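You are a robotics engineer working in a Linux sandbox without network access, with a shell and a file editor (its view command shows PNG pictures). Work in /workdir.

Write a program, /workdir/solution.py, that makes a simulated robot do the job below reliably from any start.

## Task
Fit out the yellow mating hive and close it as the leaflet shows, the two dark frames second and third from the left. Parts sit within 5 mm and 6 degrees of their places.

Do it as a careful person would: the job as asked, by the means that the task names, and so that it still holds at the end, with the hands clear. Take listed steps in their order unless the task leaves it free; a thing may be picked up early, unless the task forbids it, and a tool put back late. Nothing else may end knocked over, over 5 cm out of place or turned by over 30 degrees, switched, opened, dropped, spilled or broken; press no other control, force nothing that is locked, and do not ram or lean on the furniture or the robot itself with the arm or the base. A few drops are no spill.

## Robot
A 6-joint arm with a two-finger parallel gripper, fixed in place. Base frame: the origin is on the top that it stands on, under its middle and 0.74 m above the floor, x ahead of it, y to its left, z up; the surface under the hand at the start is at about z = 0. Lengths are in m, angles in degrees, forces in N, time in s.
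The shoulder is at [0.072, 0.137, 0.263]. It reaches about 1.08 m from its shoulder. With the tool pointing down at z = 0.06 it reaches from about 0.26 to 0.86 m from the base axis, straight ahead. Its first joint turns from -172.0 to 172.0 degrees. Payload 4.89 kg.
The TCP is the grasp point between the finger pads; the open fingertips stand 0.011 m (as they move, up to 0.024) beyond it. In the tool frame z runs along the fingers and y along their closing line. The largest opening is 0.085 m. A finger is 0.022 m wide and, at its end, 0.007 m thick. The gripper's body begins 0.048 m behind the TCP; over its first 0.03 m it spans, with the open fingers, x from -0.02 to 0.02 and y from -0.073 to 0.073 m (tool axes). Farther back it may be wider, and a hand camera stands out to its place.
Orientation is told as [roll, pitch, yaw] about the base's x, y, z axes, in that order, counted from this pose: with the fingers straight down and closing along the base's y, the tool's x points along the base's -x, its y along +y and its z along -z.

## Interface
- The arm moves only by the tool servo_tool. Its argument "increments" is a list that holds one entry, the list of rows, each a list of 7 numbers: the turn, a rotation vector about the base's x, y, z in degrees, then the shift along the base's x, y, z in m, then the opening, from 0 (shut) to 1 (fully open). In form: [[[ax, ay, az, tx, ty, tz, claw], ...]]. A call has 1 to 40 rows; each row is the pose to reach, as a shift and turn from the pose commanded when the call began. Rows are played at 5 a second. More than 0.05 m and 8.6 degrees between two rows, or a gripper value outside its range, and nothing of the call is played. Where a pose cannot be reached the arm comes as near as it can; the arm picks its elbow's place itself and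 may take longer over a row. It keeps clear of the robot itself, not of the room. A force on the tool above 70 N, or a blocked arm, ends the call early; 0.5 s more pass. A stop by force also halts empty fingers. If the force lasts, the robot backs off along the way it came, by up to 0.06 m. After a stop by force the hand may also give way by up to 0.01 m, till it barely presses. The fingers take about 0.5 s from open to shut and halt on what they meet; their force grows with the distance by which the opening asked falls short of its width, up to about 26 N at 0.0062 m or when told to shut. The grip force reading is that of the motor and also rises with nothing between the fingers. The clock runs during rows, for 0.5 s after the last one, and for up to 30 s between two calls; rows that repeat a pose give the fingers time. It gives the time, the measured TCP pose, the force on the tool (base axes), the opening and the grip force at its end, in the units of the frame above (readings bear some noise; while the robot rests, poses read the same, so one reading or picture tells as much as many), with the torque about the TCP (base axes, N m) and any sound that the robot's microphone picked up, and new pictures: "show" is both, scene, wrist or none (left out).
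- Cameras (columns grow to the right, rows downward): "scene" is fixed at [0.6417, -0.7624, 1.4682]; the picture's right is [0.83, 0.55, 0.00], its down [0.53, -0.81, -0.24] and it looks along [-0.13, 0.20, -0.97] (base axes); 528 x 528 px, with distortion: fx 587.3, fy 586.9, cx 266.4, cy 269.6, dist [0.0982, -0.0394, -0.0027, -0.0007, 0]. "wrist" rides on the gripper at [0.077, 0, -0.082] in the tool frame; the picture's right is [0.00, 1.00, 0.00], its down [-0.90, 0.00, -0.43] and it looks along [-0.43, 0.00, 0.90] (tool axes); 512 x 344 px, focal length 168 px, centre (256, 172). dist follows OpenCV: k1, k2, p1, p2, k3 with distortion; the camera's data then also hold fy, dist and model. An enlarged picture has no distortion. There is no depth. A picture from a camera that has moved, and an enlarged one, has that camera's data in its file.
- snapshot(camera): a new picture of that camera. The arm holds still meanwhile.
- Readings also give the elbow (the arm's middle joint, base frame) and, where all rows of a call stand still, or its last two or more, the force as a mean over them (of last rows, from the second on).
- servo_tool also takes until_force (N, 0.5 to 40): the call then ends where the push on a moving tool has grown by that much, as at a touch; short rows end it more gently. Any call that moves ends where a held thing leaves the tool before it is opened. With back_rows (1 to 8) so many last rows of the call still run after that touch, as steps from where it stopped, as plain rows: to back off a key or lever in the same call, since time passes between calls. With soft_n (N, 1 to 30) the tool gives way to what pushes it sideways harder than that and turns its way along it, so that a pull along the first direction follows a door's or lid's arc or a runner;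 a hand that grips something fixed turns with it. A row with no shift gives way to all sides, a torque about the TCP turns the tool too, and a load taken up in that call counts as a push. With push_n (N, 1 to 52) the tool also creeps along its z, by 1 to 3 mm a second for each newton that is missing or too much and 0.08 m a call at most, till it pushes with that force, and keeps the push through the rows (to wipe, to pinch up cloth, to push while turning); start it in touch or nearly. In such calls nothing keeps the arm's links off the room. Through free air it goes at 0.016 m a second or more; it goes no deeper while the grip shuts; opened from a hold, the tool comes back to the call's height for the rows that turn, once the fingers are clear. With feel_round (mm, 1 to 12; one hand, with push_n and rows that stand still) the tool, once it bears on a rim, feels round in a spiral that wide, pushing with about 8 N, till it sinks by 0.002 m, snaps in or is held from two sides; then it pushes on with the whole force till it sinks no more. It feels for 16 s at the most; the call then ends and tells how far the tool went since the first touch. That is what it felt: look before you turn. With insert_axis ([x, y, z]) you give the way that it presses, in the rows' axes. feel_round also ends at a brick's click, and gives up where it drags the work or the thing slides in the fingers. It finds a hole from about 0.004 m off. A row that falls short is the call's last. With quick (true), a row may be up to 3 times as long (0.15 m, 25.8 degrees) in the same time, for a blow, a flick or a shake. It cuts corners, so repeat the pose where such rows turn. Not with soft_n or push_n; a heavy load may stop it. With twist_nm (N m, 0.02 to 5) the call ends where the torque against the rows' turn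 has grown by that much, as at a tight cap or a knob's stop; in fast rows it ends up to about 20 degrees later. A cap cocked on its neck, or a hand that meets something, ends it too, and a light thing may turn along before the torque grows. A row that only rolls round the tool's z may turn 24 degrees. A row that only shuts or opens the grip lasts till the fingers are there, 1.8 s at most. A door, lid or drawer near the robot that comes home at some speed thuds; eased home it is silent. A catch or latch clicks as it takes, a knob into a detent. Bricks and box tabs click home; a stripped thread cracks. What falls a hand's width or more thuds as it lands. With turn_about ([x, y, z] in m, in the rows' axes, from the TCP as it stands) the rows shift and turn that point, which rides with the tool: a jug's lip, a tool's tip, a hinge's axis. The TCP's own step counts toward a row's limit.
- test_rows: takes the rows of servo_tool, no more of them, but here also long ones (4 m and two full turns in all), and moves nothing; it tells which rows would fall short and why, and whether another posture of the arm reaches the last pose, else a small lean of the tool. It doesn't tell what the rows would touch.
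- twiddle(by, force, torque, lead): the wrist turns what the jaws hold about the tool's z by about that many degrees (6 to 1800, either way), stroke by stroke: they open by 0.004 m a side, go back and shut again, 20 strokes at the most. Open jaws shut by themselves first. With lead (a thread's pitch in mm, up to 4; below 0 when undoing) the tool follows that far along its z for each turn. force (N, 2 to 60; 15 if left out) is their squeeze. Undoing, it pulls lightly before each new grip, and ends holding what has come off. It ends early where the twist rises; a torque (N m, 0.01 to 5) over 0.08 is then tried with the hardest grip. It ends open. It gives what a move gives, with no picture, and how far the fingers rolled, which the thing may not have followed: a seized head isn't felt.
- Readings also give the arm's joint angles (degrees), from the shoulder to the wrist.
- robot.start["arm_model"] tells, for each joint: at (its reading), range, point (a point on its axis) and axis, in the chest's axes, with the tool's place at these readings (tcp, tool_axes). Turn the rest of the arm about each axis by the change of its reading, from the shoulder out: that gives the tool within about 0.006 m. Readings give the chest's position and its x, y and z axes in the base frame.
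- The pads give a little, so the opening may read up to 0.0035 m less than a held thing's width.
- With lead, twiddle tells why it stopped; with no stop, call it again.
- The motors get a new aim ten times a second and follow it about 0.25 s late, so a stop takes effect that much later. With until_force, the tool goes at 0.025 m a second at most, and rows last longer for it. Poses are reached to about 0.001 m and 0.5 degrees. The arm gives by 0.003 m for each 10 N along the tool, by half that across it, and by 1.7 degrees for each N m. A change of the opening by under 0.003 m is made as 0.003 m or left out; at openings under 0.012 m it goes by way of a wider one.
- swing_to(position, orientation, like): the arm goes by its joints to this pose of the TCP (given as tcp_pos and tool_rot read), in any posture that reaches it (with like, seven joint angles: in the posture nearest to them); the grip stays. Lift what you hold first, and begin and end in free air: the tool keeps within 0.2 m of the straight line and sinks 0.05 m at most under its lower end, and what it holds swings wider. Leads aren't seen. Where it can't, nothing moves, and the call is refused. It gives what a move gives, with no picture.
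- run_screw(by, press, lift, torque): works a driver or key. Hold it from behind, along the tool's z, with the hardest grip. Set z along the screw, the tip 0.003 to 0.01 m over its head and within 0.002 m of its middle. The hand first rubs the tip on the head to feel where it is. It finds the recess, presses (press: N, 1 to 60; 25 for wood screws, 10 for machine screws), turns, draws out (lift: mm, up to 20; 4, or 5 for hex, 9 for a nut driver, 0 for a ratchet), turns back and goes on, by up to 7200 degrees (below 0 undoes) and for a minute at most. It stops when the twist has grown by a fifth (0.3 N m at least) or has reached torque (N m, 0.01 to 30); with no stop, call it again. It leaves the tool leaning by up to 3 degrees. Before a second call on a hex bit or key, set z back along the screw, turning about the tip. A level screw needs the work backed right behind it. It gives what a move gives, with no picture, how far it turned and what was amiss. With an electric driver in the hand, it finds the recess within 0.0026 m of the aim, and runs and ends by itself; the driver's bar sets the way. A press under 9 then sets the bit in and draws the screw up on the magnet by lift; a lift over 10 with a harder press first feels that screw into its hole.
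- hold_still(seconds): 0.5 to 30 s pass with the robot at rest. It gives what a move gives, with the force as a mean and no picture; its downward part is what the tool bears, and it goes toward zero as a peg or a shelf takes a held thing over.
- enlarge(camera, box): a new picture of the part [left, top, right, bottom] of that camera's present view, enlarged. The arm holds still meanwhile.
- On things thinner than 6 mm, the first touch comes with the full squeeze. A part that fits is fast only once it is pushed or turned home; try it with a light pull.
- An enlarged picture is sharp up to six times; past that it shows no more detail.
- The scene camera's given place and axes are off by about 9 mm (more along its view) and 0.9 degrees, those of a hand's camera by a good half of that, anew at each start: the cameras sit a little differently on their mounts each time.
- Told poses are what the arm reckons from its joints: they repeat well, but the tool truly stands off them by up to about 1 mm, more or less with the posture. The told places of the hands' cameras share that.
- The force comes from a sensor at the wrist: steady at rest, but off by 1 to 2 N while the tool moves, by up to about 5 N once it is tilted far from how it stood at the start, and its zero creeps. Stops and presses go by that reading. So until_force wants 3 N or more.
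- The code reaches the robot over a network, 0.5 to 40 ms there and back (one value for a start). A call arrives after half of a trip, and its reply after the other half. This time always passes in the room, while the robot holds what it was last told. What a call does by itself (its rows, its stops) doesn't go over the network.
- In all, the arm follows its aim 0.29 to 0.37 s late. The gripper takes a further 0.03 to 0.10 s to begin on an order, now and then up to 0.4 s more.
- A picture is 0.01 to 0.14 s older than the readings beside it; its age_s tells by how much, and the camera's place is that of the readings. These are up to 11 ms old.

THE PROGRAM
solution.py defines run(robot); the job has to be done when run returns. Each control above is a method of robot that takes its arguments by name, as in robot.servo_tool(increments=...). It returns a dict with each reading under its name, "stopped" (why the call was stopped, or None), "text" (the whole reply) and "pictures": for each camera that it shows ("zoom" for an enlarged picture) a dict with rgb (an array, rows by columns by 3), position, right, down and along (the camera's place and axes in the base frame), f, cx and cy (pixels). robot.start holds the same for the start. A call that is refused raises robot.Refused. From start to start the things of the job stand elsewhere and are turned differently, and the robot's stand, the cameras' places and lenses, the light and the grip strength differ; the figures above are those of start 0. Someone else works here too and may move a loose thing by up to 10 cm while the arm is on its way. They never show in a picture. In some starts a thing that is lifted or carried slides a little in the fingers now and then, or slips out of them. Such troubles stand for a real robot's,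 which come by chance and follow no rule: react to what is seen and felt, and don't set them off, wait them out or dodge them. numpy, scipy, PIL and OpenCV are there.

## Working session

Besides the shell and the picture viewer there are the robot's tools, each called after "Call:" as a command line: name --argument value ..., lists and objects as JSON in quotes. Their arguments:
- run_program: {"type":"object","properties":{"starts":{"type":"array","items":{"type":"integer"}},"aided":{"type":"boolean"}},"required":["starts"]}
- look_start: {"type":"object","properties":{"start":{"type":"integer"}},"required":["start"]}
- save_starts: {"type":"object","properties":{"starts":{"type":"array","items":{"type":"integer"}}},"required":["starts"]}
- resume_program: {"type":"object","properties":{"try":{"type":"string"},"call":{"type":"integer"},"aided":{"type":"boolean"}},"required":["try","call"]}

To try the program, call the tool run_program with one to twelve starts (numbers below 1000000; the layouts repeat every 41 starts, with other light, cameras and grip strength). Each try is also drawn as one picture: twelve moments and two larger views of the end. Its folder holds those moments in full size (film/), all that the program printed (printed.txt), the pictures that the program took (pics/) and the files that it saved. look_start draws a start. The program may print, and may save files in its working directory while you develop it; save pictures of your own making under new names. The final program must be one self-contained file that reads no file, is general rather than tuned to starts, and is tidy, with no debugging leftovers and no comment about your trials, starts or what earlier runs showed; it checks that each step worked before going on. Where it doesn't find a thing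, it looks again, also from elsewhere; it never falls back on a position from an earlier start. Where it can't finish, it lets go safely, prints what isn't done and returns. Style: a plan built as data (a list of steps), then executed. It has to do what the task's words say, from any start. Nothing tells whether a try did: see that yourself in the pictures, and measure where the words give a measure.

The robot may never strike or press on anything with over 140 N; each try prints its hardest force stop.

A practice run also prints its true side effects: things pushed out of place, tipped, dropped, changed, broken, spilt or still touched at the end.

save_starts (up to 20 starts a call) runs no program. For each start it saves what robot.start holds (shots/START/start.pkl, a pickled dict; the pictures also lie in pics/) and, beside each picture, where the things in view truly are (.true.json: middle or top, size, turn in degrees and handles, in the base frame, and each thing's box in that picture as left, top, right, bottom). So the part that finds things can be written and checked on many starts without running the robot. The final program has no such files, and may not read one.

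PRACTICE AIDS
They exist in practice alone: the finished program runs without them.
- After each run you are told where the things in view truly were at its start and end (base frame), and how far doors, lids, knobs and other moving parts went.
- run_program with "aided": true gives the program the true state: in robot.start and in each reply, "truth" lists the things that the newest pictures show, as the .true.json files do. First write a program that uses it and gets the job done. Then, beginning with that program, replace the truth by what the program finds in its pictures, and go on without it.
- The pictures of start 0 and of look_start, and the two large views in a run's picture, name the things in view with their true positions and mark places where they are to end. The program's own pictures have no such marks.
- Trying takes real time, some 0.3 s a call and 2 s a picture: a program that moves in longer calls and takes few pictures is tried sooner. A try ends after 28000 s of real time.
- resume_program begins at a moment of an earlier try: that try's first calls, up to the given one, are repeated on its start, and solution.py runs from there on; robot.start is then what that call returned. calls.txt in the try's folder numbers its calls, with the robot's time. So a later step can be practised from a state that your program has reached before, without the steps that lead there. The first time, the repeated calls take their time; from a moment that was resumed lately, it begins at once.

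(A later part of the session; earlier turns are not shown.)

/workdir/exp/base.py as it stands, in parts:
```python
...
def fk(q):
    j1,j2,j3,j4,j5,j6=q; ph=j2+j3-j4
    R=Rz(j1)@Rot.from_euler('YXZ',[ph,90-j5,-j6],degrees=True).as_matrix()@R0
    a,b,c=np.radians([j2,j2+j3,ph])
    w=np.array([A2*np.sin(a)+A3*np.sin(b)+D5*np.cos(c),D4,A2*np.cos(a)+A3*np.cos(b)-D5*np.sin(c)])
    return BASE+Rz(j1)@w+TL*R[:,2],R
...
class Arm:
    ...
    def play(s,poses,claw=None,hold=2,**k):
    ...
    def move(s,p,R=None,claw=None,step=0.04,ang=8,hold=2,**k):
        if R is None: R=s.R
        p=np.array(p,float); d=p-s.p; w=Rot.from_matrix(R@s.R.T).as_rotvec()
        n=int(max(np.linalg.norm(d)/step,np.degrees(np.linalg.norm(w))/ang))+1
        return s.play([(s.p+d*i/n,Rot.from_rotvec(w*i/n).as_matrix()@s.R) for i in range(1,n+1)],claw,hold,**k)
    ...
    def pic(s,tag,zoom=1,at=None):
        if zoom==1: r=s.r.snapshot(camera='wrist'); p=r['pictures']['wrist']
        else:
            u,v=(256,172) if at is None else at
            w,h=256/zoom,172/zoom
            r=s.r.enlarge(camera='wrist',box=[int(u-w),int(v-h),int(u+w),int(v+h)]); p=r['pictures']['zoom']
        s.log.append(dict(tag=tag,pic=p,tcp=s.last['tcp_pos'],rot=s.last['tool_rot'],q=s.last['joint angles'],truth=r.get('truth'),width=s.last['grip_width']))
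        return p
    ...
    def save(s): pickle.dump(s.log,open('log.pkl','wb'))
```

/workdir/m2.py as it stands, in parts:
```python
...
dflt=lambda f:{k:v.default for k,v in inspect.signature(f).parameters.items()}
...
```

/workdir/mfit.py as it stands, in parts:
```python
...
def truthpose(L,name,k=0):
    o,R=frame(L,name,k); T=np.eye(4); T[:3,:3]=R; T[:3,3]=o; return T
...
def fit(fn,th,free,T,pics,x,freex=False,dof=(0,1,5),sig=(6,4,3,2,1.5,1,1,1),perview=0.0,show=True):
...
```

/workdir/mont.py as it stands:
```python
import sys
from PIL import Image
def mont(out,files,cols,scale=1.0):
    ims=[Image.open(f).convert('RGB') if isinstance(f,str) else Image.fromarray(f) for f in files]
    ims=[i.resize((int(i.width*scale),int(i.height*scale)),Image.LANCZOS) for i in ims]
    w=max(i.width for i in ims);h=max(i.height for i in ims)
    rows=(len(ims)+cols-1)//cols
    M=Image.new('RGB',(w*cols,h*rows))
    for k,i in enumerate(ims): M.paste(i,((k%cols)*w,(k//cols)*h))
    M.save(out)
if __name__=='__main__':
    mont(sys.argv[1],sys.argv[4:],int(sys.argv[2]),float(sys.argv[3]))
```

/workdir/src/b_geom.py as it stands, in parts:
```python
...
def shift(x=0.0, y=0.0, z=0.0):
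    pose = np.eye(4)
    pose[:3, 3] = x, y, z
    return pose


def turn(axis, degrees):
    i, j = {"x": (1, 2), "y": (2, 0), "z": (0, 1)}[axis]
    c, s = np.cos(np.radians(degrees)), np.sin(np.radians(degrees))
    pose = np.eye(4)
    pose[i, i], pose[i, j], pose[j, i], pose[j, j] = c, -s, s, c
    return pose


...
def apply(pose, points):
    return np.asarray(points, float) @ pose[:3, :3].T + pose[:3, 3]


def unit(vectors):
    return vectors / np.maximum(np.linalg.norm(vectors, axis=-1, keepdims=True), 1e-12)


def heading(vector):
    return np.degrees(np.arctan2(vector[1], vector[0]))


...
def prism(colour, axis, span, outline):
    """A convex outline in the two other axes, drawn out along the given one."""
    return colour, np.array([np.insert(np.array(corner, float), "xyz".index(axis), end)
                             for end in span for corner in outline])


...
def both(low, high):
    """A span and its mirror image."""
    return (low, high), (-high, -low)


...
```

Call:
run_program --starts '[9]' --aided true

```text
start 9: the program ran to its end; ended at 73 s after 42 calls; force stops 0; side effects: none; picture: runs/008_start9/film.png
truly, at the start (base frame, m): mating hive body middle [0.566, -0.143, 0.059], turned 105.0 degrees; pale wax frame middle [0.174, -0.363, 0.06], turned 48.0 degrees; dark comb frame middle [0.295, -0.23, 0.06], turned 48.0 degrees; dark comb frame middle [0.204, -0.33, 0.06], turned 48.0 degrees; pale wax frame middle [0.265, -0.263, 0.06], turned 48.0 degrees; pale wax frame middle [0.325, -0.196, 0.06], turned 48.0 degrees; bee candy block middle [0.693, 0.033, 0.053], turned -32.0 degrees; bee candy block middle [0.721, 0.097, 0.053], turned 4.0 degrees; entrance slide middle [0.812, 0.128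, 0.014], turned 48.0 degrees; hive feeder middle [0.597, 0.107, 0.056], turned -173.0 degrees; queen excluder middle [0.234, -0.296, 0.057], turned 48.0 degrees; crown board middle [0.844, 0.041, 0.019], turned 45.0 degrees; queen cage middle [0.654, 0.155, 0.037], turned -69.0 degrees; feed hole cork middle [0.865, 0.302, 0.011], turned 37.0 degrees; hive roof middle [0.379, -0.398, 0.039], turned 48.0 degrees; mating hive leaflet middle [0.304, 0.282, 0.133], turned 41.0 degrees
truly, at the end (base frame, m): mating hive body middle [0.566, -0.143, 0.059], turned 105.0 degrees; pale wax frame middle [0.174, -0.363, 0.06], turned 48.0 degrees; dark comb frame middle [0.295, -0.23, 0.06], turned 48.0 degrees; dark comb frame middle [0.204, -0.33, 0.06], turned 48.0 degrees; pale wax frame middle [0.265, -0.263, 0.06], turned 48.0 degrees; pale wax frame middle [0.325, -0.196, 0.06], turned 48.0 degrees; bee candy block middle [0.693, 0.033, 0.053], turned -32.0 degrees; bee candy block middle [0.721, 0.097, 0.053], turned 4.0 degrees; entrance slide middle [0.812, 0.128, 0.014], turned 48.0 degrees; hive feeder middle [0.597, 0.107, 0.056], turned -173.0 degrees; queen excluder middle [0.234, -0.296, 0.057], turned 48.0 degrees; crown board middle [0.844, 0.041, 0.019], turned 45.0 degrees; queen cage middle [0.654, 0.155, 0.037], turned -69.0 degrees; feed hole cork middle [0.865, 0.302, 0.011], turned 37.0 degrees; hive roof middle [0.379, -0.398, 0.039], turned 48.0 degrees; feeder board middle [0.774, 0.11, 0.027], turned 45.0 degrees
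no ik 216.0 35
grip 0.0028 27.3 [-1.1, 0.5, -0.5] [0.01, -0.11, 0.04]
lift [-0.8, 0.5, -3.4] [0.05, -0.05, 0.07] 0.0028
lift [-0.6, 0.0, -4.0] [0.07, -0.04, 0.08] 0.0028
lift [-0.8, 0.0, -3.5] [0.12, -0.04, 0.08] 0.0028
[([0.304, 0.282, 0.144], 41.0, 1)]
['the upper arm leant on something, up to 6 N']
STOP stopped in row 25: the force on the tool changed by as much as was asked; the commanded pose now lies on the row's line, as far along as the tool got
1 0.0853 [0.6801, 0.3297, 0.0107] [0.2, 0.0, 0.1]
STOP stopped in row 16: the force on the tool changed by as much as was asked; the commanded pose now lies on the row's line, as far along as the tool got
0.7 0.0592 [0.6799, 0.3301, 0.0188] [0.5, 0.6, 1.0]
STOP stopped in row 13: the force on the tool changed by as much as was asked; the commanded pose now lies on the row's line, as far along as the tool got
0.45 0.0384 [0.6801, 0.3301, 0.0225] [0.3, -0.2, 1.8]
STOP stopped in row 11: the force on the tool changed by as much as was asked; the commanded pose now lies on the row's line, as far along as the tool got
0.25 0.0217 [0.68, 0.3303, 0.024] [0.2, 0.4, 1.0]
STOP stopped in row 12: the force on the tool changed by as much as was asked; the commanded pose now lies on the row's line, as far along as the tool got
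0.0 0.0 [0.68, 0.3301, 0.0238] [0.2, 0.4, 1.4]
time: 72.7
tcp_pos: [0.6794, 0.3292, 0.1997]
tool_rot: [0.0, 0.0, 41.0]
ft_force: [0.6, 0.2, -0.1]
mean force: [0.12, 0.15, 0.29]
torque: [-0.02, 0.07, 0.01]
grip_width: 0.0
grasp_force: 23.0
joint angles: [17.0, 33.9, 0.0, 82.4, 116.3, 90.0, -24.0]
elbow: [0.285, 0.0761, 0.6159]
joints allow a turn about the tool's z of: [200.0, -150.0]
chest position: [0.0001, -0.0, 0.2631]
chest axes: [[1.0, 0.0, 0.0], [0.0, 1.0, 0.0], [0.0, 0.0, 1.0]]
```

```bash
cd /workdir && cut -c1-200 runs/008_start9/calls.txt | sed -n '15,30p'; python3 -c "
import pickle
from mont import mont
L=pickle.load(open('runs/008_start9/log.pkl','rb'))
print([(l['tag'],l['q']) for l in L])
print([[(t['centre'],t['yaw']) for t in l['truth'] if 'leaf' in t['name']] for l in L])
mont('tmp/a.png',[l['pic']['rgb'][:400] for l in L[:12]],4,0.9)
"
```

```text
15 24.5 s snapshot
16 26.0 s servo_tool
17 27.5 s servo_tool
18 29.0 s servo_tool
19 29.0 s snapshot
20 29.0 s enlarge
21 30.9 s servo_tool
22 33.0 s servo_tool
23 34.7 s servo_tool
24 39.4 s servo_tool
25 41.5 s servo_tool
26 44.2 s servo_tool
27 45.9 s servo_tool
28 45.9 s snapshot
29 51.4 s servo_tool
30 53.1 s servo_tool
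[('leaf', [52.2, 1.6, 0.0, 89.5, 90.4, 94.6, 101.2]), ('leaf', [47.1, 27.0, 0.0, 60.7, 79.7, 95.4, 146.7]), ('leaf', [29.2, -12.5, 0.0, 99.9, 89.7, 100.2, -102.0]), ('above', [59.8, -4.4, 0.0, 113.5, 98.3, 118.4, -158.4]), ('at', [53.9, -2.5, 0.0, 125.3, 115.2, 119.4, -165.0]), ('grip', [53.9, -2.5, 0.0, 125.4, 115.4, 119.3, -165.0]), ('lifted', [53.8, -3.7, 0.0, 124.3, 113.2, 119.1, -165.3]), ('scene lifted', [53.8, -3.7, 0.0, 124.3, 113.2, 119.1, -165.3]), ('claw 1', [17.0, 47.3, 0.0, 87.7, 135.1, 90.1, -24.0]), ('claw 0.7', [17.1, 47.3, 0.0, 87.8, 135.1, 90.1, -23.9]), ('claw 0.45', [17.1, 47.3, 0.0, 87.7, 135.0, 90.0, -24.0]), ('claw 0.25', [17.0, 47.3, 0.0, 87.7, 135.0, 90.0, -24.0]), ('claw 0', [17.0, 47.3, 0.0, 87.7, 135.0, 90.0, -24.0])]
[[([0.304, 0.282, 0.133], 41.0)], [], [([0.304, 0.282, 0.133], 41.0)], [([0.304, 0.282, 0.133], 41.0)], [([0.304, 0.282, 0.133], 41.0)], [([0.304, 0.282, 0.133], 41.0)], [([0.304, 0.282, 0.144], 41.0)], [([0.304, 0.282, 0.144], 41.0)], [], [], [], [], []]
```

View /workdir/tmp/a.png

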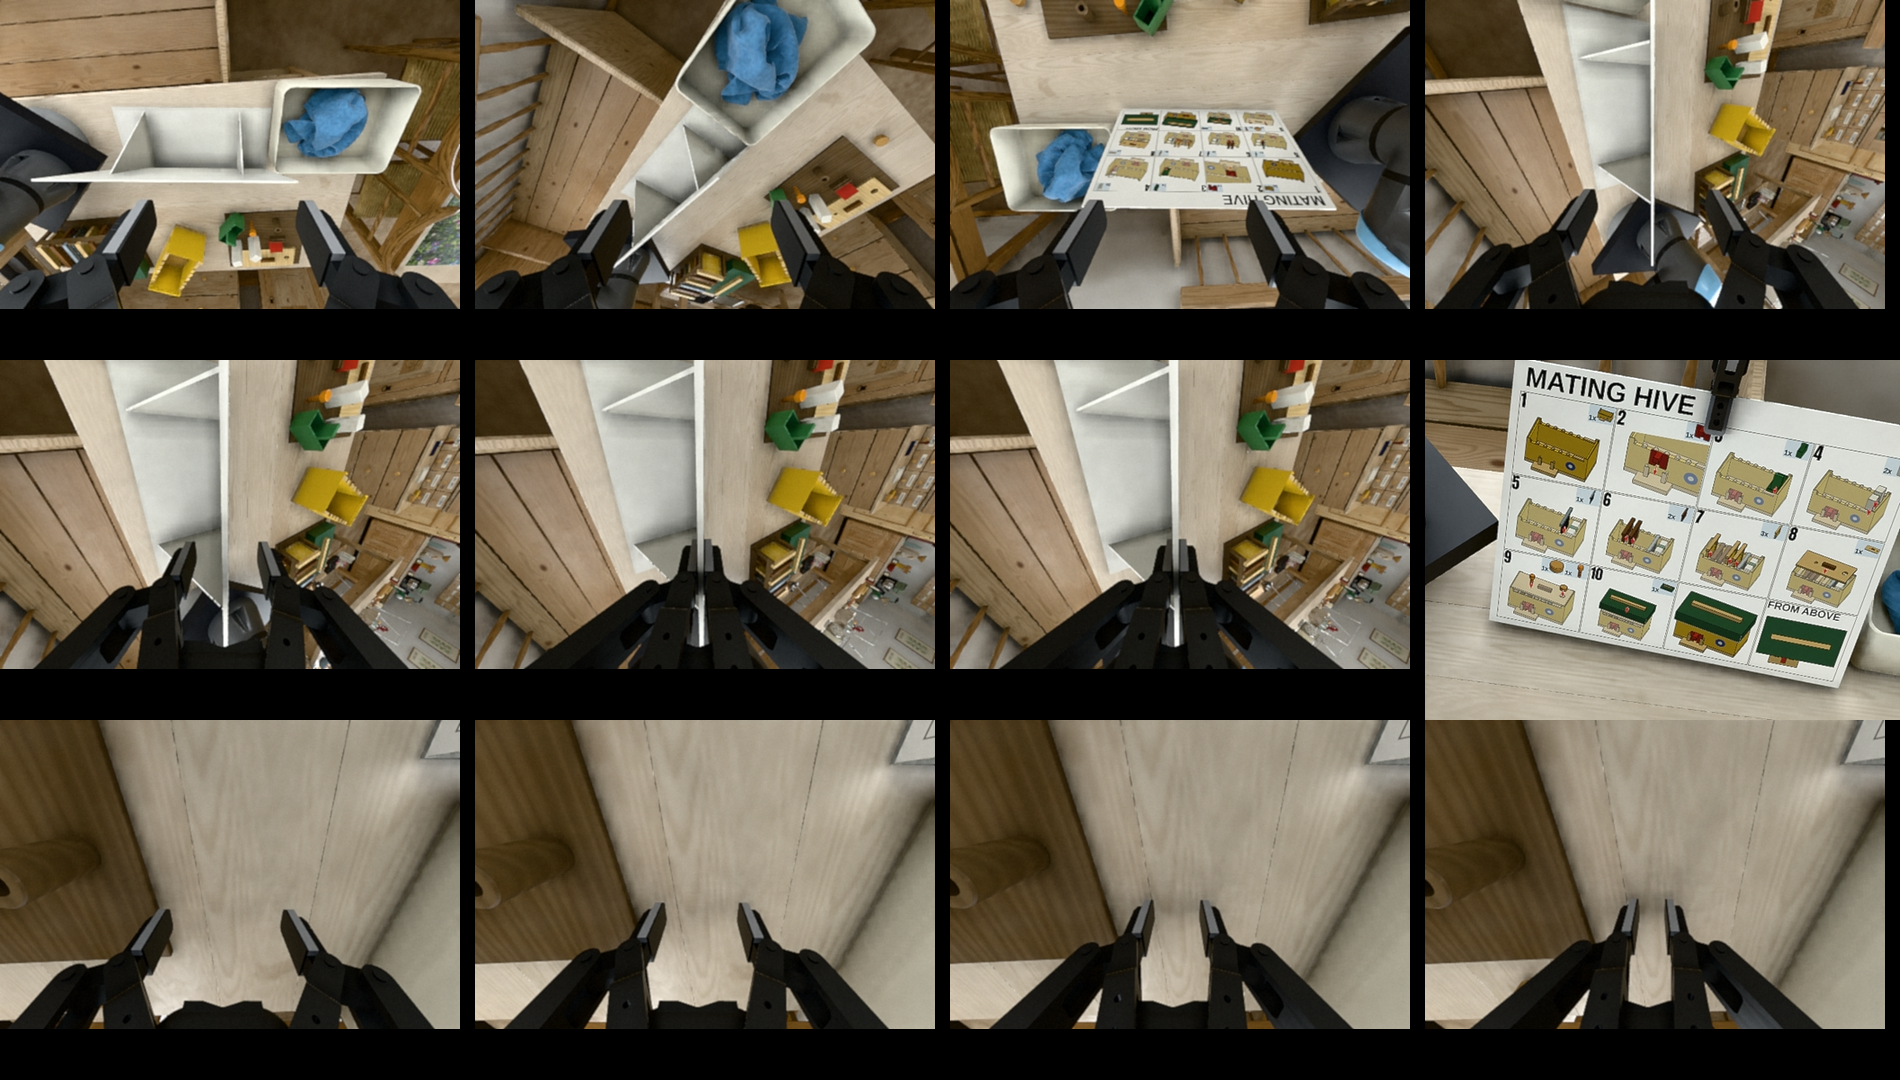

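```bash
cd /workdir && ls runs/008_start9/film; cat runs/008_start9/calls.txt | head -3; python3 -c "
from mont import mont
import glob
f=sorted(glob.glob('runs/008_start9/film/*'))
mont('tmp/a.png',[f[5],f[6],f[7],f[8]],4,0.8)
"
```

```text
00_0s.png
01_7s.png
02_15s.png
03_20s.png
04_26s.png
05_33s.png
06_46s.png
07_51s.png
08_57s.png
09_63s.png
10_71s.png
11_73s.png
1 1.9 s servo_tool
2 4.4 s servo_tool
3 4.4 s enlarge
```

View /workdir/tmp/a.png

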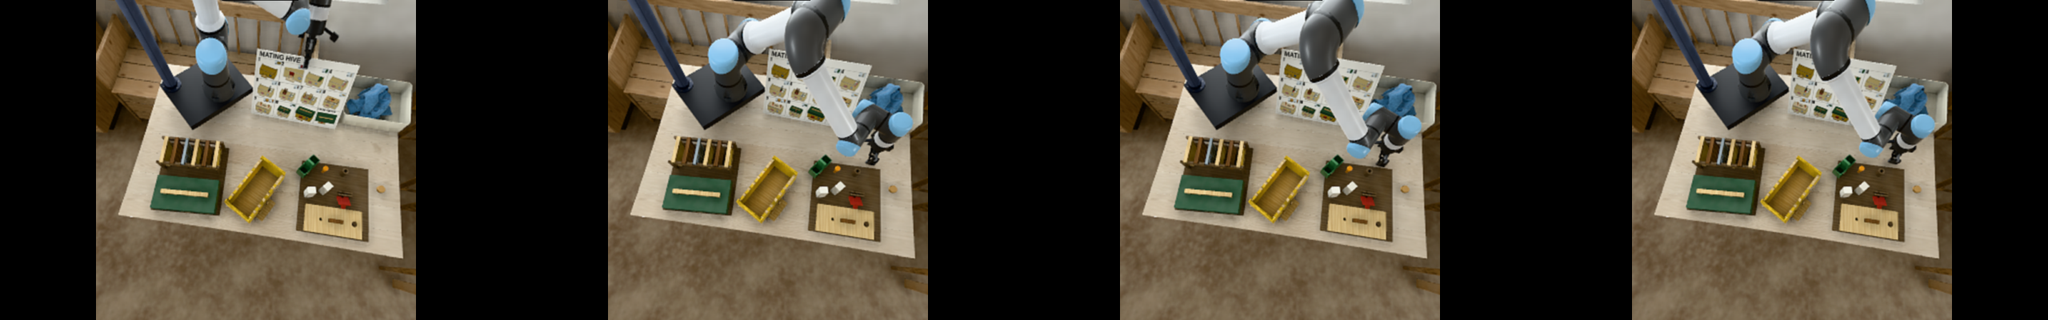

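```bash
cd /workdir && cat > m8.py <<'EOF'
from m2 import *
X=pickle.load(open('tmp/X.pkl','rb'))
def leaflet(X=210,y0=-96,z0=6,y1=52,z1=264,t=3,by=96,bz=4,gx=125,gt=1.5,gs=0.6,gy=92):
    d=unit(np.array([z1-z0,y0-y1]))*t
    s=[prism('white','x',(-X,X),[(y0,z0),(y1,z1),(y1+d[0],z1+d[1]),(y0+d[0],z0+d[1])]),box('white',(-X,X),(y0+2,by),(0,bz))]
    s+=[prism('white','x',xs,[(y0+4,bz),(gy,bz),(y0+(y1-y0)*gs+3,z0+(z1-z0)*gs)]) for xs in both(gx-gt,gx+gt)]
    return s
L=pickle.load(open(f'runs/008_start9/log.pkl','rb')); x,_=X[9]
pics=[l['pic'] for l in L[:6]]
T=truthpose(L,'mating hive leaflet'); th=dflt(leaflet)
th,T,_,ims=fit(leaflet,th,[k for k in th if k not in ('X','bz','gt')],T,pics,x,sig=(4,3,3,2,2,1.5,1,1),dof=(0,5))
mont('tmp/a.png',[ims[i] for i in (0,1,2,3)],2,0.8)
EOF
python3 m8.py
cat > exp/e6.py <<'EOF'
def run(robot):
    A=Arm(robot)
    def goq(q,hold=1):
        q0=np.delete(A.last['joint angles'],2); q=np.array(q,float); n=1
        while True:
            P=[fk(q0+(q-q0)*i/n) for i in range(n+1)]
            if all(np.linalg.norm(a[0]-b[0])<0.045 and Rot.from_matrix(a[1]@b[1].T).magnitude()<np.radians(7.5) for a,b in zip(P,P[1:])): break
            n+=1
        return A.play(P[1:],hold=hold)
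    def leaf():
        r=robot.snapshot(camera='scene')
        return [(t['centre'],t['yaw'],t['tilt']) for t in r['truth'] if 'leaf' in t['name']]
    def probe(j2,j3,a,b,st):
        goq([a,j2,j3,j2+j3+60,90,0])
        for j1 in np.arange(a,b,st):
            r=goq([j1,j2,j3,j2+j3+60,90,0],0)
            if 'leant' in r['text']: break
        print('probe',r['joint angles'][:2]); goq([a,j2,j3,j2+j3+60,90,0])
    A.move([*A.p[:2],0.5])
    for j2 in (45,25,0,-20):
        probe(j2,35,32,-10,-1); goq([32,0,35,95,90,0]); print(leaf())
    for j1 in np.arange(20,-50,-10): goq([j1,0,35,95,90,0])
    print('swept',leaf())
    for j2 in (85,72,60):
        probe(j2,10,-10,35,1); goq([-30,40,10,110,90,0]); print(leaf())
EOF
cat exp/base.py exp/e6.py > solution.py
```

```text
{'y0': -96.82, 'z0': 2.85, 'y1': 53.3, 'z1': 265.39, 't': 3.41, 'by': 95.94, 'gx': 125.58, 'gs': 0.62, 'gy': 96.4}
rms px 0.55 pos [0.3044 0.2823 0.    ] yaw 40.77 tilt 0.0 x [ 2.73 -3.87 -0.05] [ 0.388 -0.077 -0.308] dv 0.0
```

Call:
run_program --starts '[9]' --aided true

```text
start 9: the program ran to its end; ended at 300 s after 280 calls; force stops 0; side effects: bee basin was pushed out of place; picture: runs/009_start9/film.png
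truly, at the start (base frame, m): mating hive body middle [0.566, -0.143, 0.059], turned 105.0 degrees; pale wax frame middle [0.174, -0.363, 0.06], turned 48.0 degrees; dark comb frame middle [0.295, -0.23, 0.06], turned 48.0 degrees; dark comb frame middle [0.204, -0.33, 0.06], turned 48.0 degrees; pale wax frame middle [0.265, -0.263, 0.06], turned 48.0 degrees; pale wax frame middle [0.325, -0.196, 0.06], turned 48.0 degrees; bee candy block middle [0.693, 0.033, 0.053], turned -32.0 degrees; bee candy block middle [0.721, 0.097, 0.053], turned 4.0 degrees; entrance slide middle [0.812, 0.128, 0.014], turned 48.0 degrees; hive feeder middle [0.597, 0.107, 0.056], turned -173.0 degrees; queen excluder middle [0.234, -0.296, 0.057], turned 48.0 degrees; crown board middle [0.844, 0.041, 0.019], turned 45.0 degrees; queen cage middle [0.654, 0.155, 0.037], turned -69.0 degrees; feed hole cork middle [0.865, 0.302, 0.011], turned 37.0 degrees; hive roof middle [0.379, -0.398, 0.039], turned 48.0 degrees; mating hive leaflet middle [0.304, 0.282, 0.133], turned 41.0 degrees
truly, at the end (base frame, m): mating hive body middle [0.566, -0.143, 0.059], turned 105.0 degrees; pale wax frame middle [0.174, -0.363, 0.06], turned 48.0 degrees; dark comb frame middle [0.295, -0.23, 0.06], turned 48.0 degrees; dark comb frame middle [0.204, -0.33, 0.06], turned 48.0 degrees; pale wax frame middle [0.265, -0.263, 0.06], turned 48.0 degrees; pale wax frame middle [0.325, -0.196, 0.06], turned 48.0 degrees; entrance slide middle [0.812, 0.128, 0.014], turned 48.0 degrees; queen excluder middle [0.234, -0.296, 0.057], turned 48.0 degrees; crown board middle [0.844, 0.041, 0.019], turned 45.0 degrees; feed hole cork middle [0.865, 0.302, 0.011], turned 37.0 degrees; hive roof middle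 [0.379, -0.398, 0.039], turned 48.0 degrees
['the upper arm leant on something, up to 5 N']
probe [13.0, 45.0]
[]
['the upper arm leant on something, up to 5 N']
probe [3.0, 25.0]
[]
probe [-8.9, 0.0]
[]
probe [-6.5, -19.7]
[]
['the upper arm leant on something, up to 7 N']
['the upper arm leant on something, up to 7 N']
['the upper arm leant on something, up to 6 N']
swept []
['the upper arm leant on something, up to 6 N']
['the upper arm leant on something, up to 4 N']
probe [8.0, 85.0]
[]
probe [34.0, 72.4]
[]
probe [33.9, 59.8]
[]
```

View /workdir/tmp/a.png

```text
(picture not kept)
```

```bash
cd /workdir && cat > exp/e6.py <<'EOF'
def run(robot):
    A=Arm(robot)
    def goq(q,hold=1):
        q0=np.delete(A.last['joint angles'],2); q=np.array(q,float); n=1
        while True:
            P=[fk(q0+(q-q0)*i/n) for i in range(n+1)]
            if all(np.linalg.norm(a[0]-b[0])<0.045 and Rot.from_matrix(a[1]@b[1].T).magnitude()<np.radians(7.5) for a,b in zip(P,P[1:])): break
            n+=1
        return A.play(P[1:],hold=hold)
    def leaf(tag,front=False):
        goq([-25,0,70,90,70,-90] if front else [45,-5,75,80,100,90],3); A.pic(tag)
    def probe(j2,j3,a,b,st):
        goq([a,j2,j3,j2+j3+60,90,0])
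        for j1 in np.arange(a,b,st):
            r=goq([j1,j2,j3,j2+j3+60,90,0],1)
            if 'leant' in r['text']: break
        goq([a,j2,j3,j2+j3+60,90,0]); return 'probe %.1f %.1f'%tuple(r['joint angles'][:2])
    A.move([*A.p[:2],0.5]); leaf('begin')
    for j2,a,b in ((45,45,10),(20,34,5),(0,30,0)):
        leaf(probe(j2,35,a,b,-1.5))
    for j1 in (10,0): 
        goq([j1,0,35,95,90,0],3); leaf('push %g 0'%j1)
    for j1 in np.arange(0,-60,-10): goq([j1,0,35,95,90,0])
    leaf('swept',True)
    for j2 in (85,70):
        t=probe(j2,10,-22,25,1.5); goq([-30,40,10,110,90,0]); leaf(t,True)
    A.save()
EOF
cat exp/base.py exp/e6.py > solution.py
```

```text
(no output)
```

Call:
run_program --starts '[18]' --aided true

```text
start 18: the program ran to its end; ended at 202 s after 134 calls; force stops 0; side effects: none; picture: runs/010_start18/film.png
truly, at the start (base frame, m): mating hive body middle [0.605, -0.1, 0.059], turned -85.0 degrees; pale wax frame middle [0.206, -0.329, 0.06], turned 44.0 degrees; dark comb frame middle [0.336, -0.204, 0.06], turned 44.0 degrees; dark comb frame middle [0.239, -0.298, 0.06], turned 44.0 degrees; pale wax frame middle [0.304, -0.235, 0.06], turned 44.0 degrees; pale wax frame middle [0.369, -0.173, 0.06], turned 44.0 degrees; bee candy block middle [0.771, 0.107, 0.053], turned -135.0 degrees; bee candy block middle [0.735, 0.192, 0.053], turned 94.0 degrees; entrance slide middle [0.786, 0.294, 0.014], turned 57.0 degrees; hive feeder middle [0.696, 0.093, 0.056], turned -119.0 degrees; queen excluder middle [0.271, -0.267, 0.057], turned 44.0 degrees; crown board middle [0.879, 0.076, 0.019], turned 45.0 degrees; queen cage middle [0.813, 0.231, 0.037], turned 160.0 degrees; feed hole cork middle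 [0.603, 0.249, 0.011], turned -3.0 degrees; hive roof middle [0.382, -0.403, 0.039], turned 53.0 degrees; mating hive leaflet middle [0.271, 0.237, 0.133], turned 56.0 degrees
truly, at the end (base frame, m): mating hive body middle [0.605, -0.1, 0.059], turned -85.0 degrees; pale wax frame middle [0.206, -0.329, 0.06], turned 44.0 degrees; dark comb frame middle [0.336, -0.204, 0.06], turned 44.0 degrees; dark comb frame middle [0.239, -0.298, 0.06], turned 44.0 degrees; pale wax frame middle [0.304, -0.235, 0.06], turned 44.0 degrees; pale wax frame middle [0.369, -0.173, 0.06], turned 44.0 degrees; bee candy block middle [0.771, 0.107, 0.053], turned -135.0 degrees; bee candy block middle [0.735, 0.192, 0.053], turned 94.0 degrees; entrance slide middle [0.786, 0.294, 0.014], turned 57.0 degrees; hive feeder middle [0.696, 0.093, 0.056], turned -119.0 degrees; queen excluder middle [0.271, -0.267, 0.057], turned 44.0 degrees; crown board middle [0.879, 0.076, 0.019], turned 45.0 degrees; queen cage middle [0.813, 0.231, 0.037], turned 160.0 degrees; feed hole cork middle [0.603, 0.249, 0.011], turned -3.0 degrees; hive roof middle [0.382, -0.403, 0.039], turned 53.0 degrees
['the upper arm leant on something, up to 4 N']
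['the upper arm leant on something, up to 76 N']
STOP stopped in row 20: the arm was blocked (upper arm on something outside); the commanded pose is now the measured one
['the upper arm leant on something, up to 105 N']
STOP stopped in row 2: the arm was blocked (upper arm on something outside); the commanded pose is now the measured one
['the upper arm leant on something, up to 82 N']
STOP stopped in row 2: the arm was blocked (upper arm on something outside); the commanded pose is now the measured one
['the upper arm leant on something, up to 69 N']
```

```bash
cd /workdir && cat > m9.py <<'EOF'
from m2 import *
import glob
X=pickle.load(open('tmp/X.pkl','rb'))
def leaflet(X=210,y0=-96.8,z0=2.8,y1=53.3,z1=265.4,t=3.3,by=96,bz=4,gx=125.6,gt=1.5,gs=0.8,gy=96):
    d=unit(np.array([z1-z0,y0-y1]))*t
    s=[prism('white','x',(-X,X),[(y0,z0),(y1,z1),(y1+d[0],z1+d[1]),(y0+d[0],z0+d[1])]),box('white',(-X,X),(y0+2,by),(0,bz))]
    s+=[prism('white','x',xs,[(y0+4,bz),(gy,bz),(y0+(y1-y0)*gs+3,z0+(z1-z0)*gs)]) for xs in both(gx-gt,gx+gt)]
    return s
L=pickle.load(open(f'runs/010_start18/log.pkl','rb')); x,_=X[18]
T=truthpose(L,'mating hive leaflet')
for l in L:
    t=[(t['centre'],t['yaw'],t['tilt']) for t in l['truth'] if 'leaf' in t['name']]
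    if t: T=truthpose([l],'mating hive leaflet')
    c=apply(T,[-.21,.054,0])-[.06,0,0]
    print(l['tag'],l['q'][:2],t,'corner r,az',np.hypot(*c[:2]).round(3),heading(c).round(1))
f=sorted(glob.glob('runs/010_start18/film/*')); print([g[-9:] for g in f])
mont('tmp/a.png',[l['pic']['rgb'] for l in L],3,0.9)
EOF
python3 m9.py
```

```text
Traceback (most recent call last):
  File "/workdir/m9.py", line 10, in <module>
    T=truthpose(L,'mating hive leaflet')
  File "/workdir/mfit.py", line 7, in truthpose
    o,R=frame(L,name,k); T=np.eye(4); T[:3,:3]=R; T[:3,3]=o; return T
    ^^^
TypeError: cannot unpack non-iterable NoneType object
```

View /workdir/tmp/a.png

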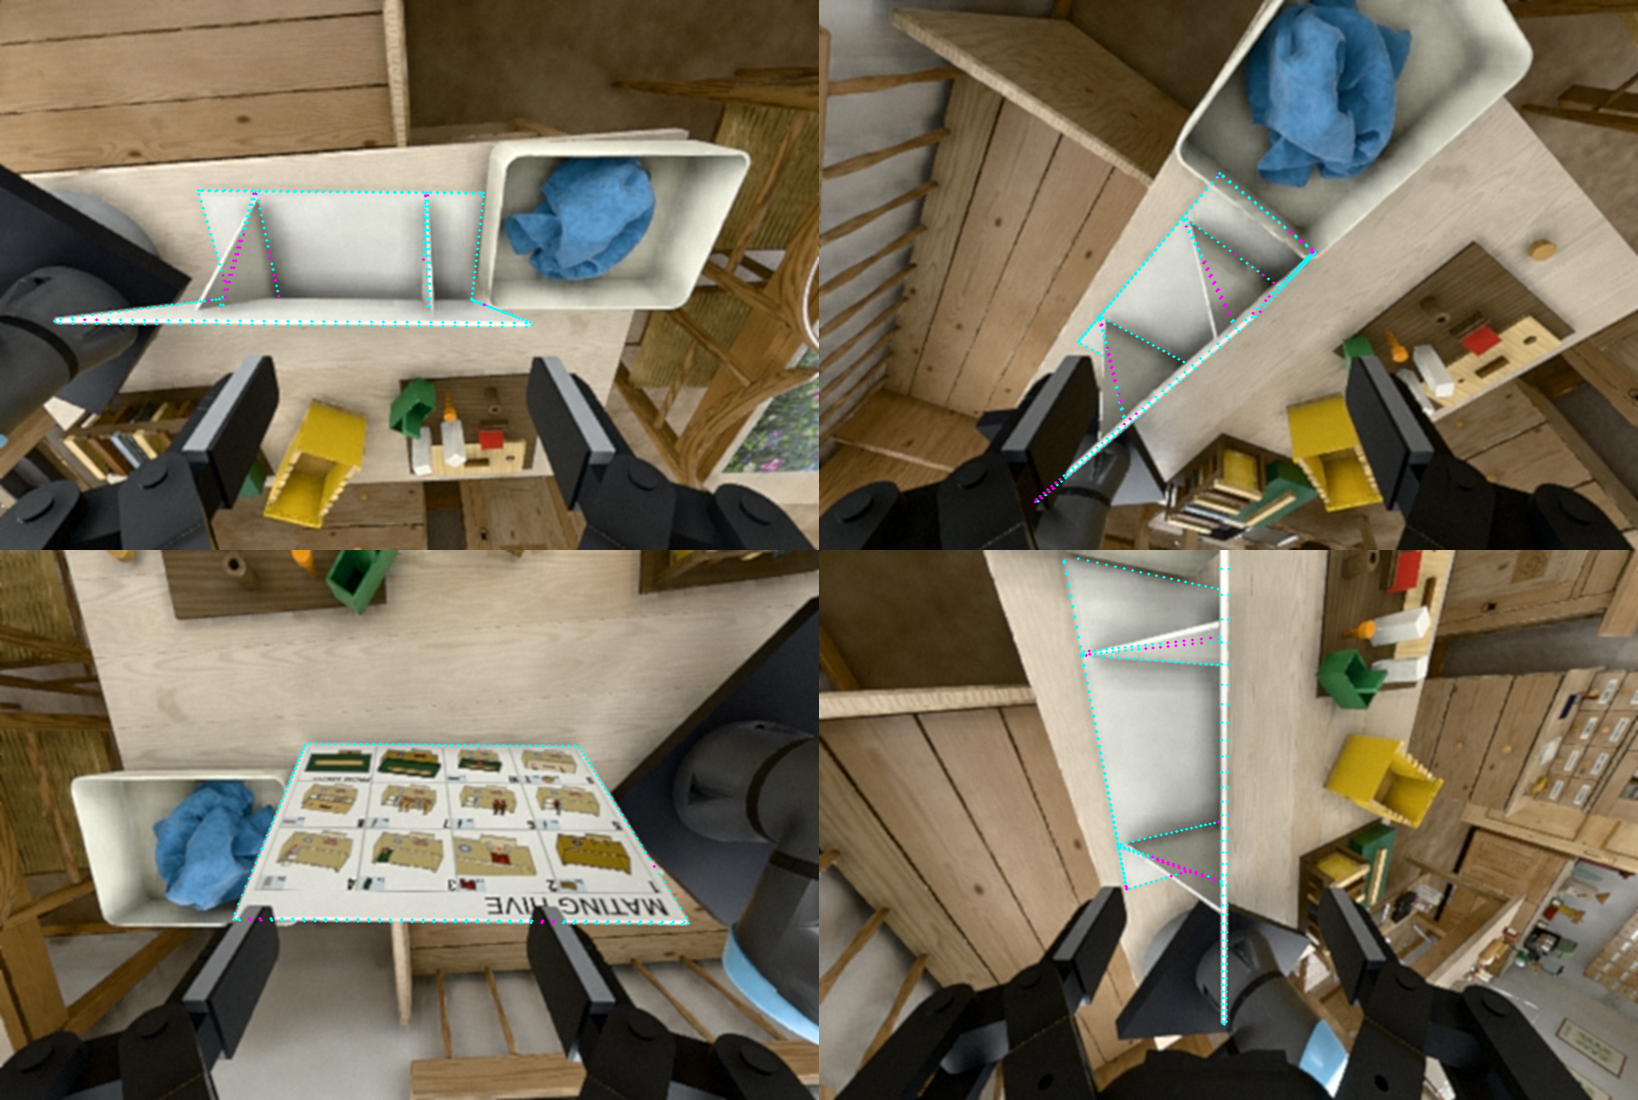

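```bash
cd /workdir && python3 - <<'EOF'
import pickle,glob
from mont import mont
L=pickle.load(open('runs/010_start18/log.pkl','rb'))
print([(l['tag'],l['q'][:2]) for l in L])
f=sorted(glob.glob('runs/010_start18/film/*')); print([g.split('/')[-1] for g in f])
mont('tmp/b.png',[l['pic']['rgb'] for l in L]+f[4:10:2],4,0.75)
EOF
```

```text
[('begin', [45.0, -5.1]), ('probe 13.5 44.9', [44.9, -5.0]), ('probe 5.5 20.1', [45.0, -5.1]), ('probe 1.5 0.0', [45.0, -5.1]), ('push 10 0', [44.9, -5.0]), ('push 0 0', [45.0, -5.0]), ('swept', [-25.0, 0.0]), ('probe -22.4 78.1', [-25.0, 0.0]), ('probe 24.5 70.0', [-24.8, 0.0])]
['00_0s.png', '01_20s.png', '02_31s.png', '03_50s.png', '04_67s.png', '05_79s.png', '06_96s.png', '07_109s.png', '08_130s.png', '09_158s.png', '10_176s.png', '11_202s.png']
```

View /workdir/tmp/b.png

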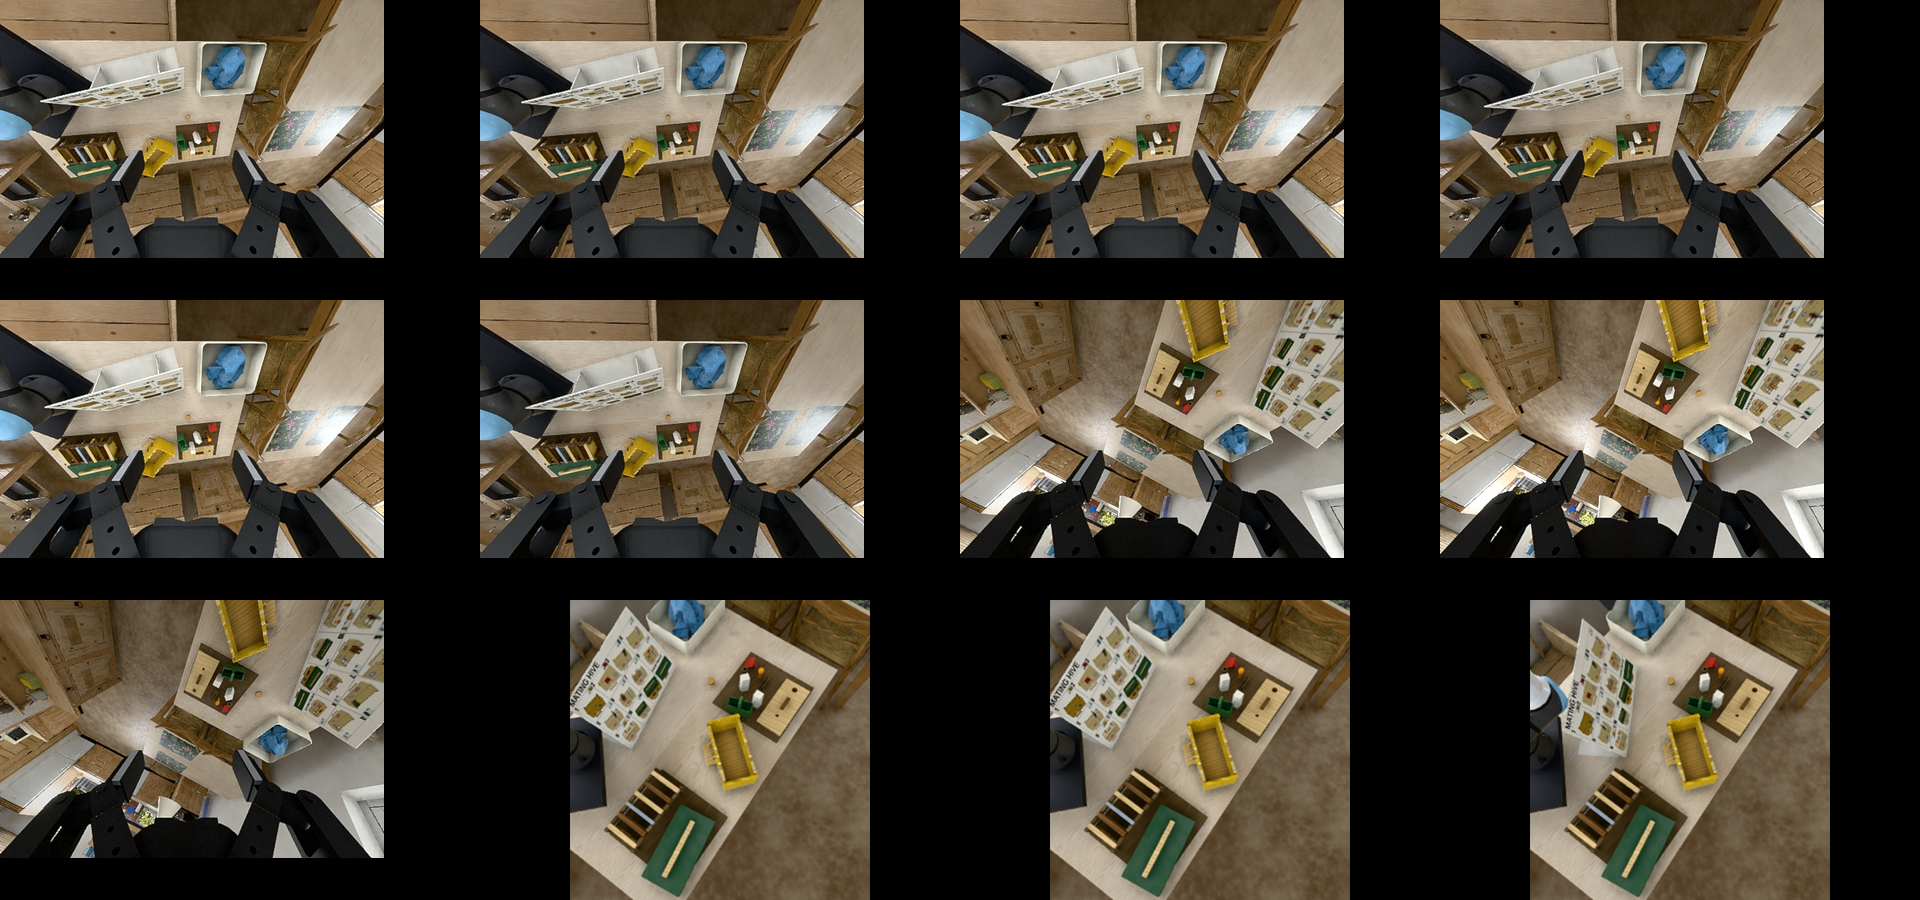

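```bash
cd /workdir && cat > m9.py <<'EOF'
from m2 import *
X=pickle.load(open('tmp/X.pkl','rb'))
def leaflet(X=210,y0=-96.8,z0=2.8,y1=53.3,z1=265.4,t=3.3,by=96,bz=4,gx=125.6,gt=1.5,gs=0.8,gy=96):
    d=unit(np.array([z1-z0,y0-y1]))*t
    s=[prism('white','x',(-X,X),[(y0,z0),(y1,z1),(y1+d[0],z1+d[1]),(y0+d[0],z0+d[1])]),box('white',(-X,X),(y0+2,by),(0,bz))]
    s+=[prism('white','x',xs,[(y0+4,bz),(gy,bz),(y0+(y1-y0)*gs+3,z0+(z1-z0)*gs)]) for xs in both(gx-gt,gx+gt)]
    return s
L=pickle.load(open(f'runs/010_start18/log.pkl','rb')); x,_=X[18]
T=shift(0.271,0.237)@turn('z',56); O=[]
Q=[(45,-5),(13.5,45),(5.5,20),(1.5,0),(10,0),(0,0),(-50,0),(-22.4,78.1),(24.5,70)]
for i,(l,(j1,j2)) in enumerate(zip(L,Q)):
    if i==6:
        best=None
        T=shift(0.315,0.21)@turn('z',80)
        # seed from two corners of the sheet's lower edge and top edge
    th,T,_,ims=fit(leaflet,dflt(leaflet),[],T,[l['pic']],x,sig=(8,6,4,3,2,1.5,1,1,1) if i!=6 else (20,15,12,10,8,6,4,3,2,1,1),show=False); O.append(ims[0])
    P=apply(T,np.array([[-.21,.0545,.265]]))-[.06,0,.263]
    A=apply(turn('z',-j1),P)[0]; al=A[0]*np.sin(np.radians(j2))+A[2]*np.cos(np.radians(j2)); pe=A[0]*np.cos(np.radians(j2))-A[2]*np.sin(np.radians(j2))
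    print(l['tag'],T[:2,3].round(4),heading(T[:3,0]).round(1),'r %.3f az %.1f'%(np.hypot(*P[0,:2]),heading(P[0])),'along %.3f perp %.3f off %.3f'%(al,pe,A[1]))
mont('tmp/b.png',[O[5],O[6]],2,0.7)
EOF
python3 m9.py
```

```text
begin [0.2728 0.2394] 55.7 r 0.109 az 63.0 along -0.007 perp 0.103 off 0.033
probe 13.5 44.9 [0.2732 0.2393] 55.9 r 0.108 az 62.4 along 0.052 perp 0.049 off 0.082
probe 5.5 20.1 [0.275  0.2364] 56.9 r 0.106 az 58.8 along 0.023 perp 0.059 off 0.085
probe 1.5 0.0 [0.2773 0.2331] 58.0 r 0.103 az 54.6 along 0.002 perp 0.062 off 0.082
push 10 0 [0.2776 0.2331] 58.0 r 0.103 az 54.4 along 0.002 perp 0.074 off 0.072
push 0 0 [0.2783 0.2314] 58.3 r 0.102 az 52.8 along 0.002 perp 0.062 off 0.081
swept [0.3037 0.1708] 70.7 r 0.123 az -4.3 along 0.002 perp 0.086 off 0.088
probe -22.4 78.1 [0.3043 0.1716] 68.7 r 0.117 az -2.1 along 0.108 perp 0.021 off 0.041
probe 24.5 70.0 [0.3044 0.1719] 68.3 r 0.116 az -1.5 along 0.099 perp 0.034 off -0.051
```

```bash
cd /workdir && cat > v4.py <<'EOF'
from m2 import *
from dev import rays
X=pickle.load(open('tmp/X.pkl','rb'))
L=pickle.load(open('runs/007_start18/log.pkl','rb')); x,_=X[18]
P=[l['pic'] for l in L if l['tag']=='first']+[l['pic'] for l in L if l['tag']=='rack']+[pickle.load(open('runs/010_start18/log.pkl','rb'))[0]['pic']]
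def plate(x0=-150,x1=150,y0=-150,y1=150,z0=85,z1=100): return [box('black',(x0,x1),(y0,y1),(z0,z1))]
def basin(X=125,Y=155,H=120,a=105,b=135,w=6,c=20):
    ring=lambda X,Y,z:[(i*(X-k),j*(Y-c+k),z) for i in(-1,1) for j in (-1,1) for k in (0,c)]
    return [('white',np.array(ring(X,Y,H)+ring(a,b,0),float))]
th,T,_,ims=fit(plate,dflt(plate),['x1','y0','y1','z1','z0'],np.eye(4),P,x,sig=(10,8,6,4,3,2,1.5,1,1),dof=())
O=[ims[i] for i in list(ims)[:6]]
mont('tmp/b.png',O,3,0.6)
EOF
python3 v4.py
```

```text
{'x1': 153.3, 'y0': -140.17, 'y1': 144.06, 'z1': 98.16, 'z0': 70.43}
rms px 0.9 pos [0. 0. 0.] yaw 0.0 tilt 0.0 x [ 2.6   1.05 -2.42] [-0.161  0.447  0.112] dv 0.0
```

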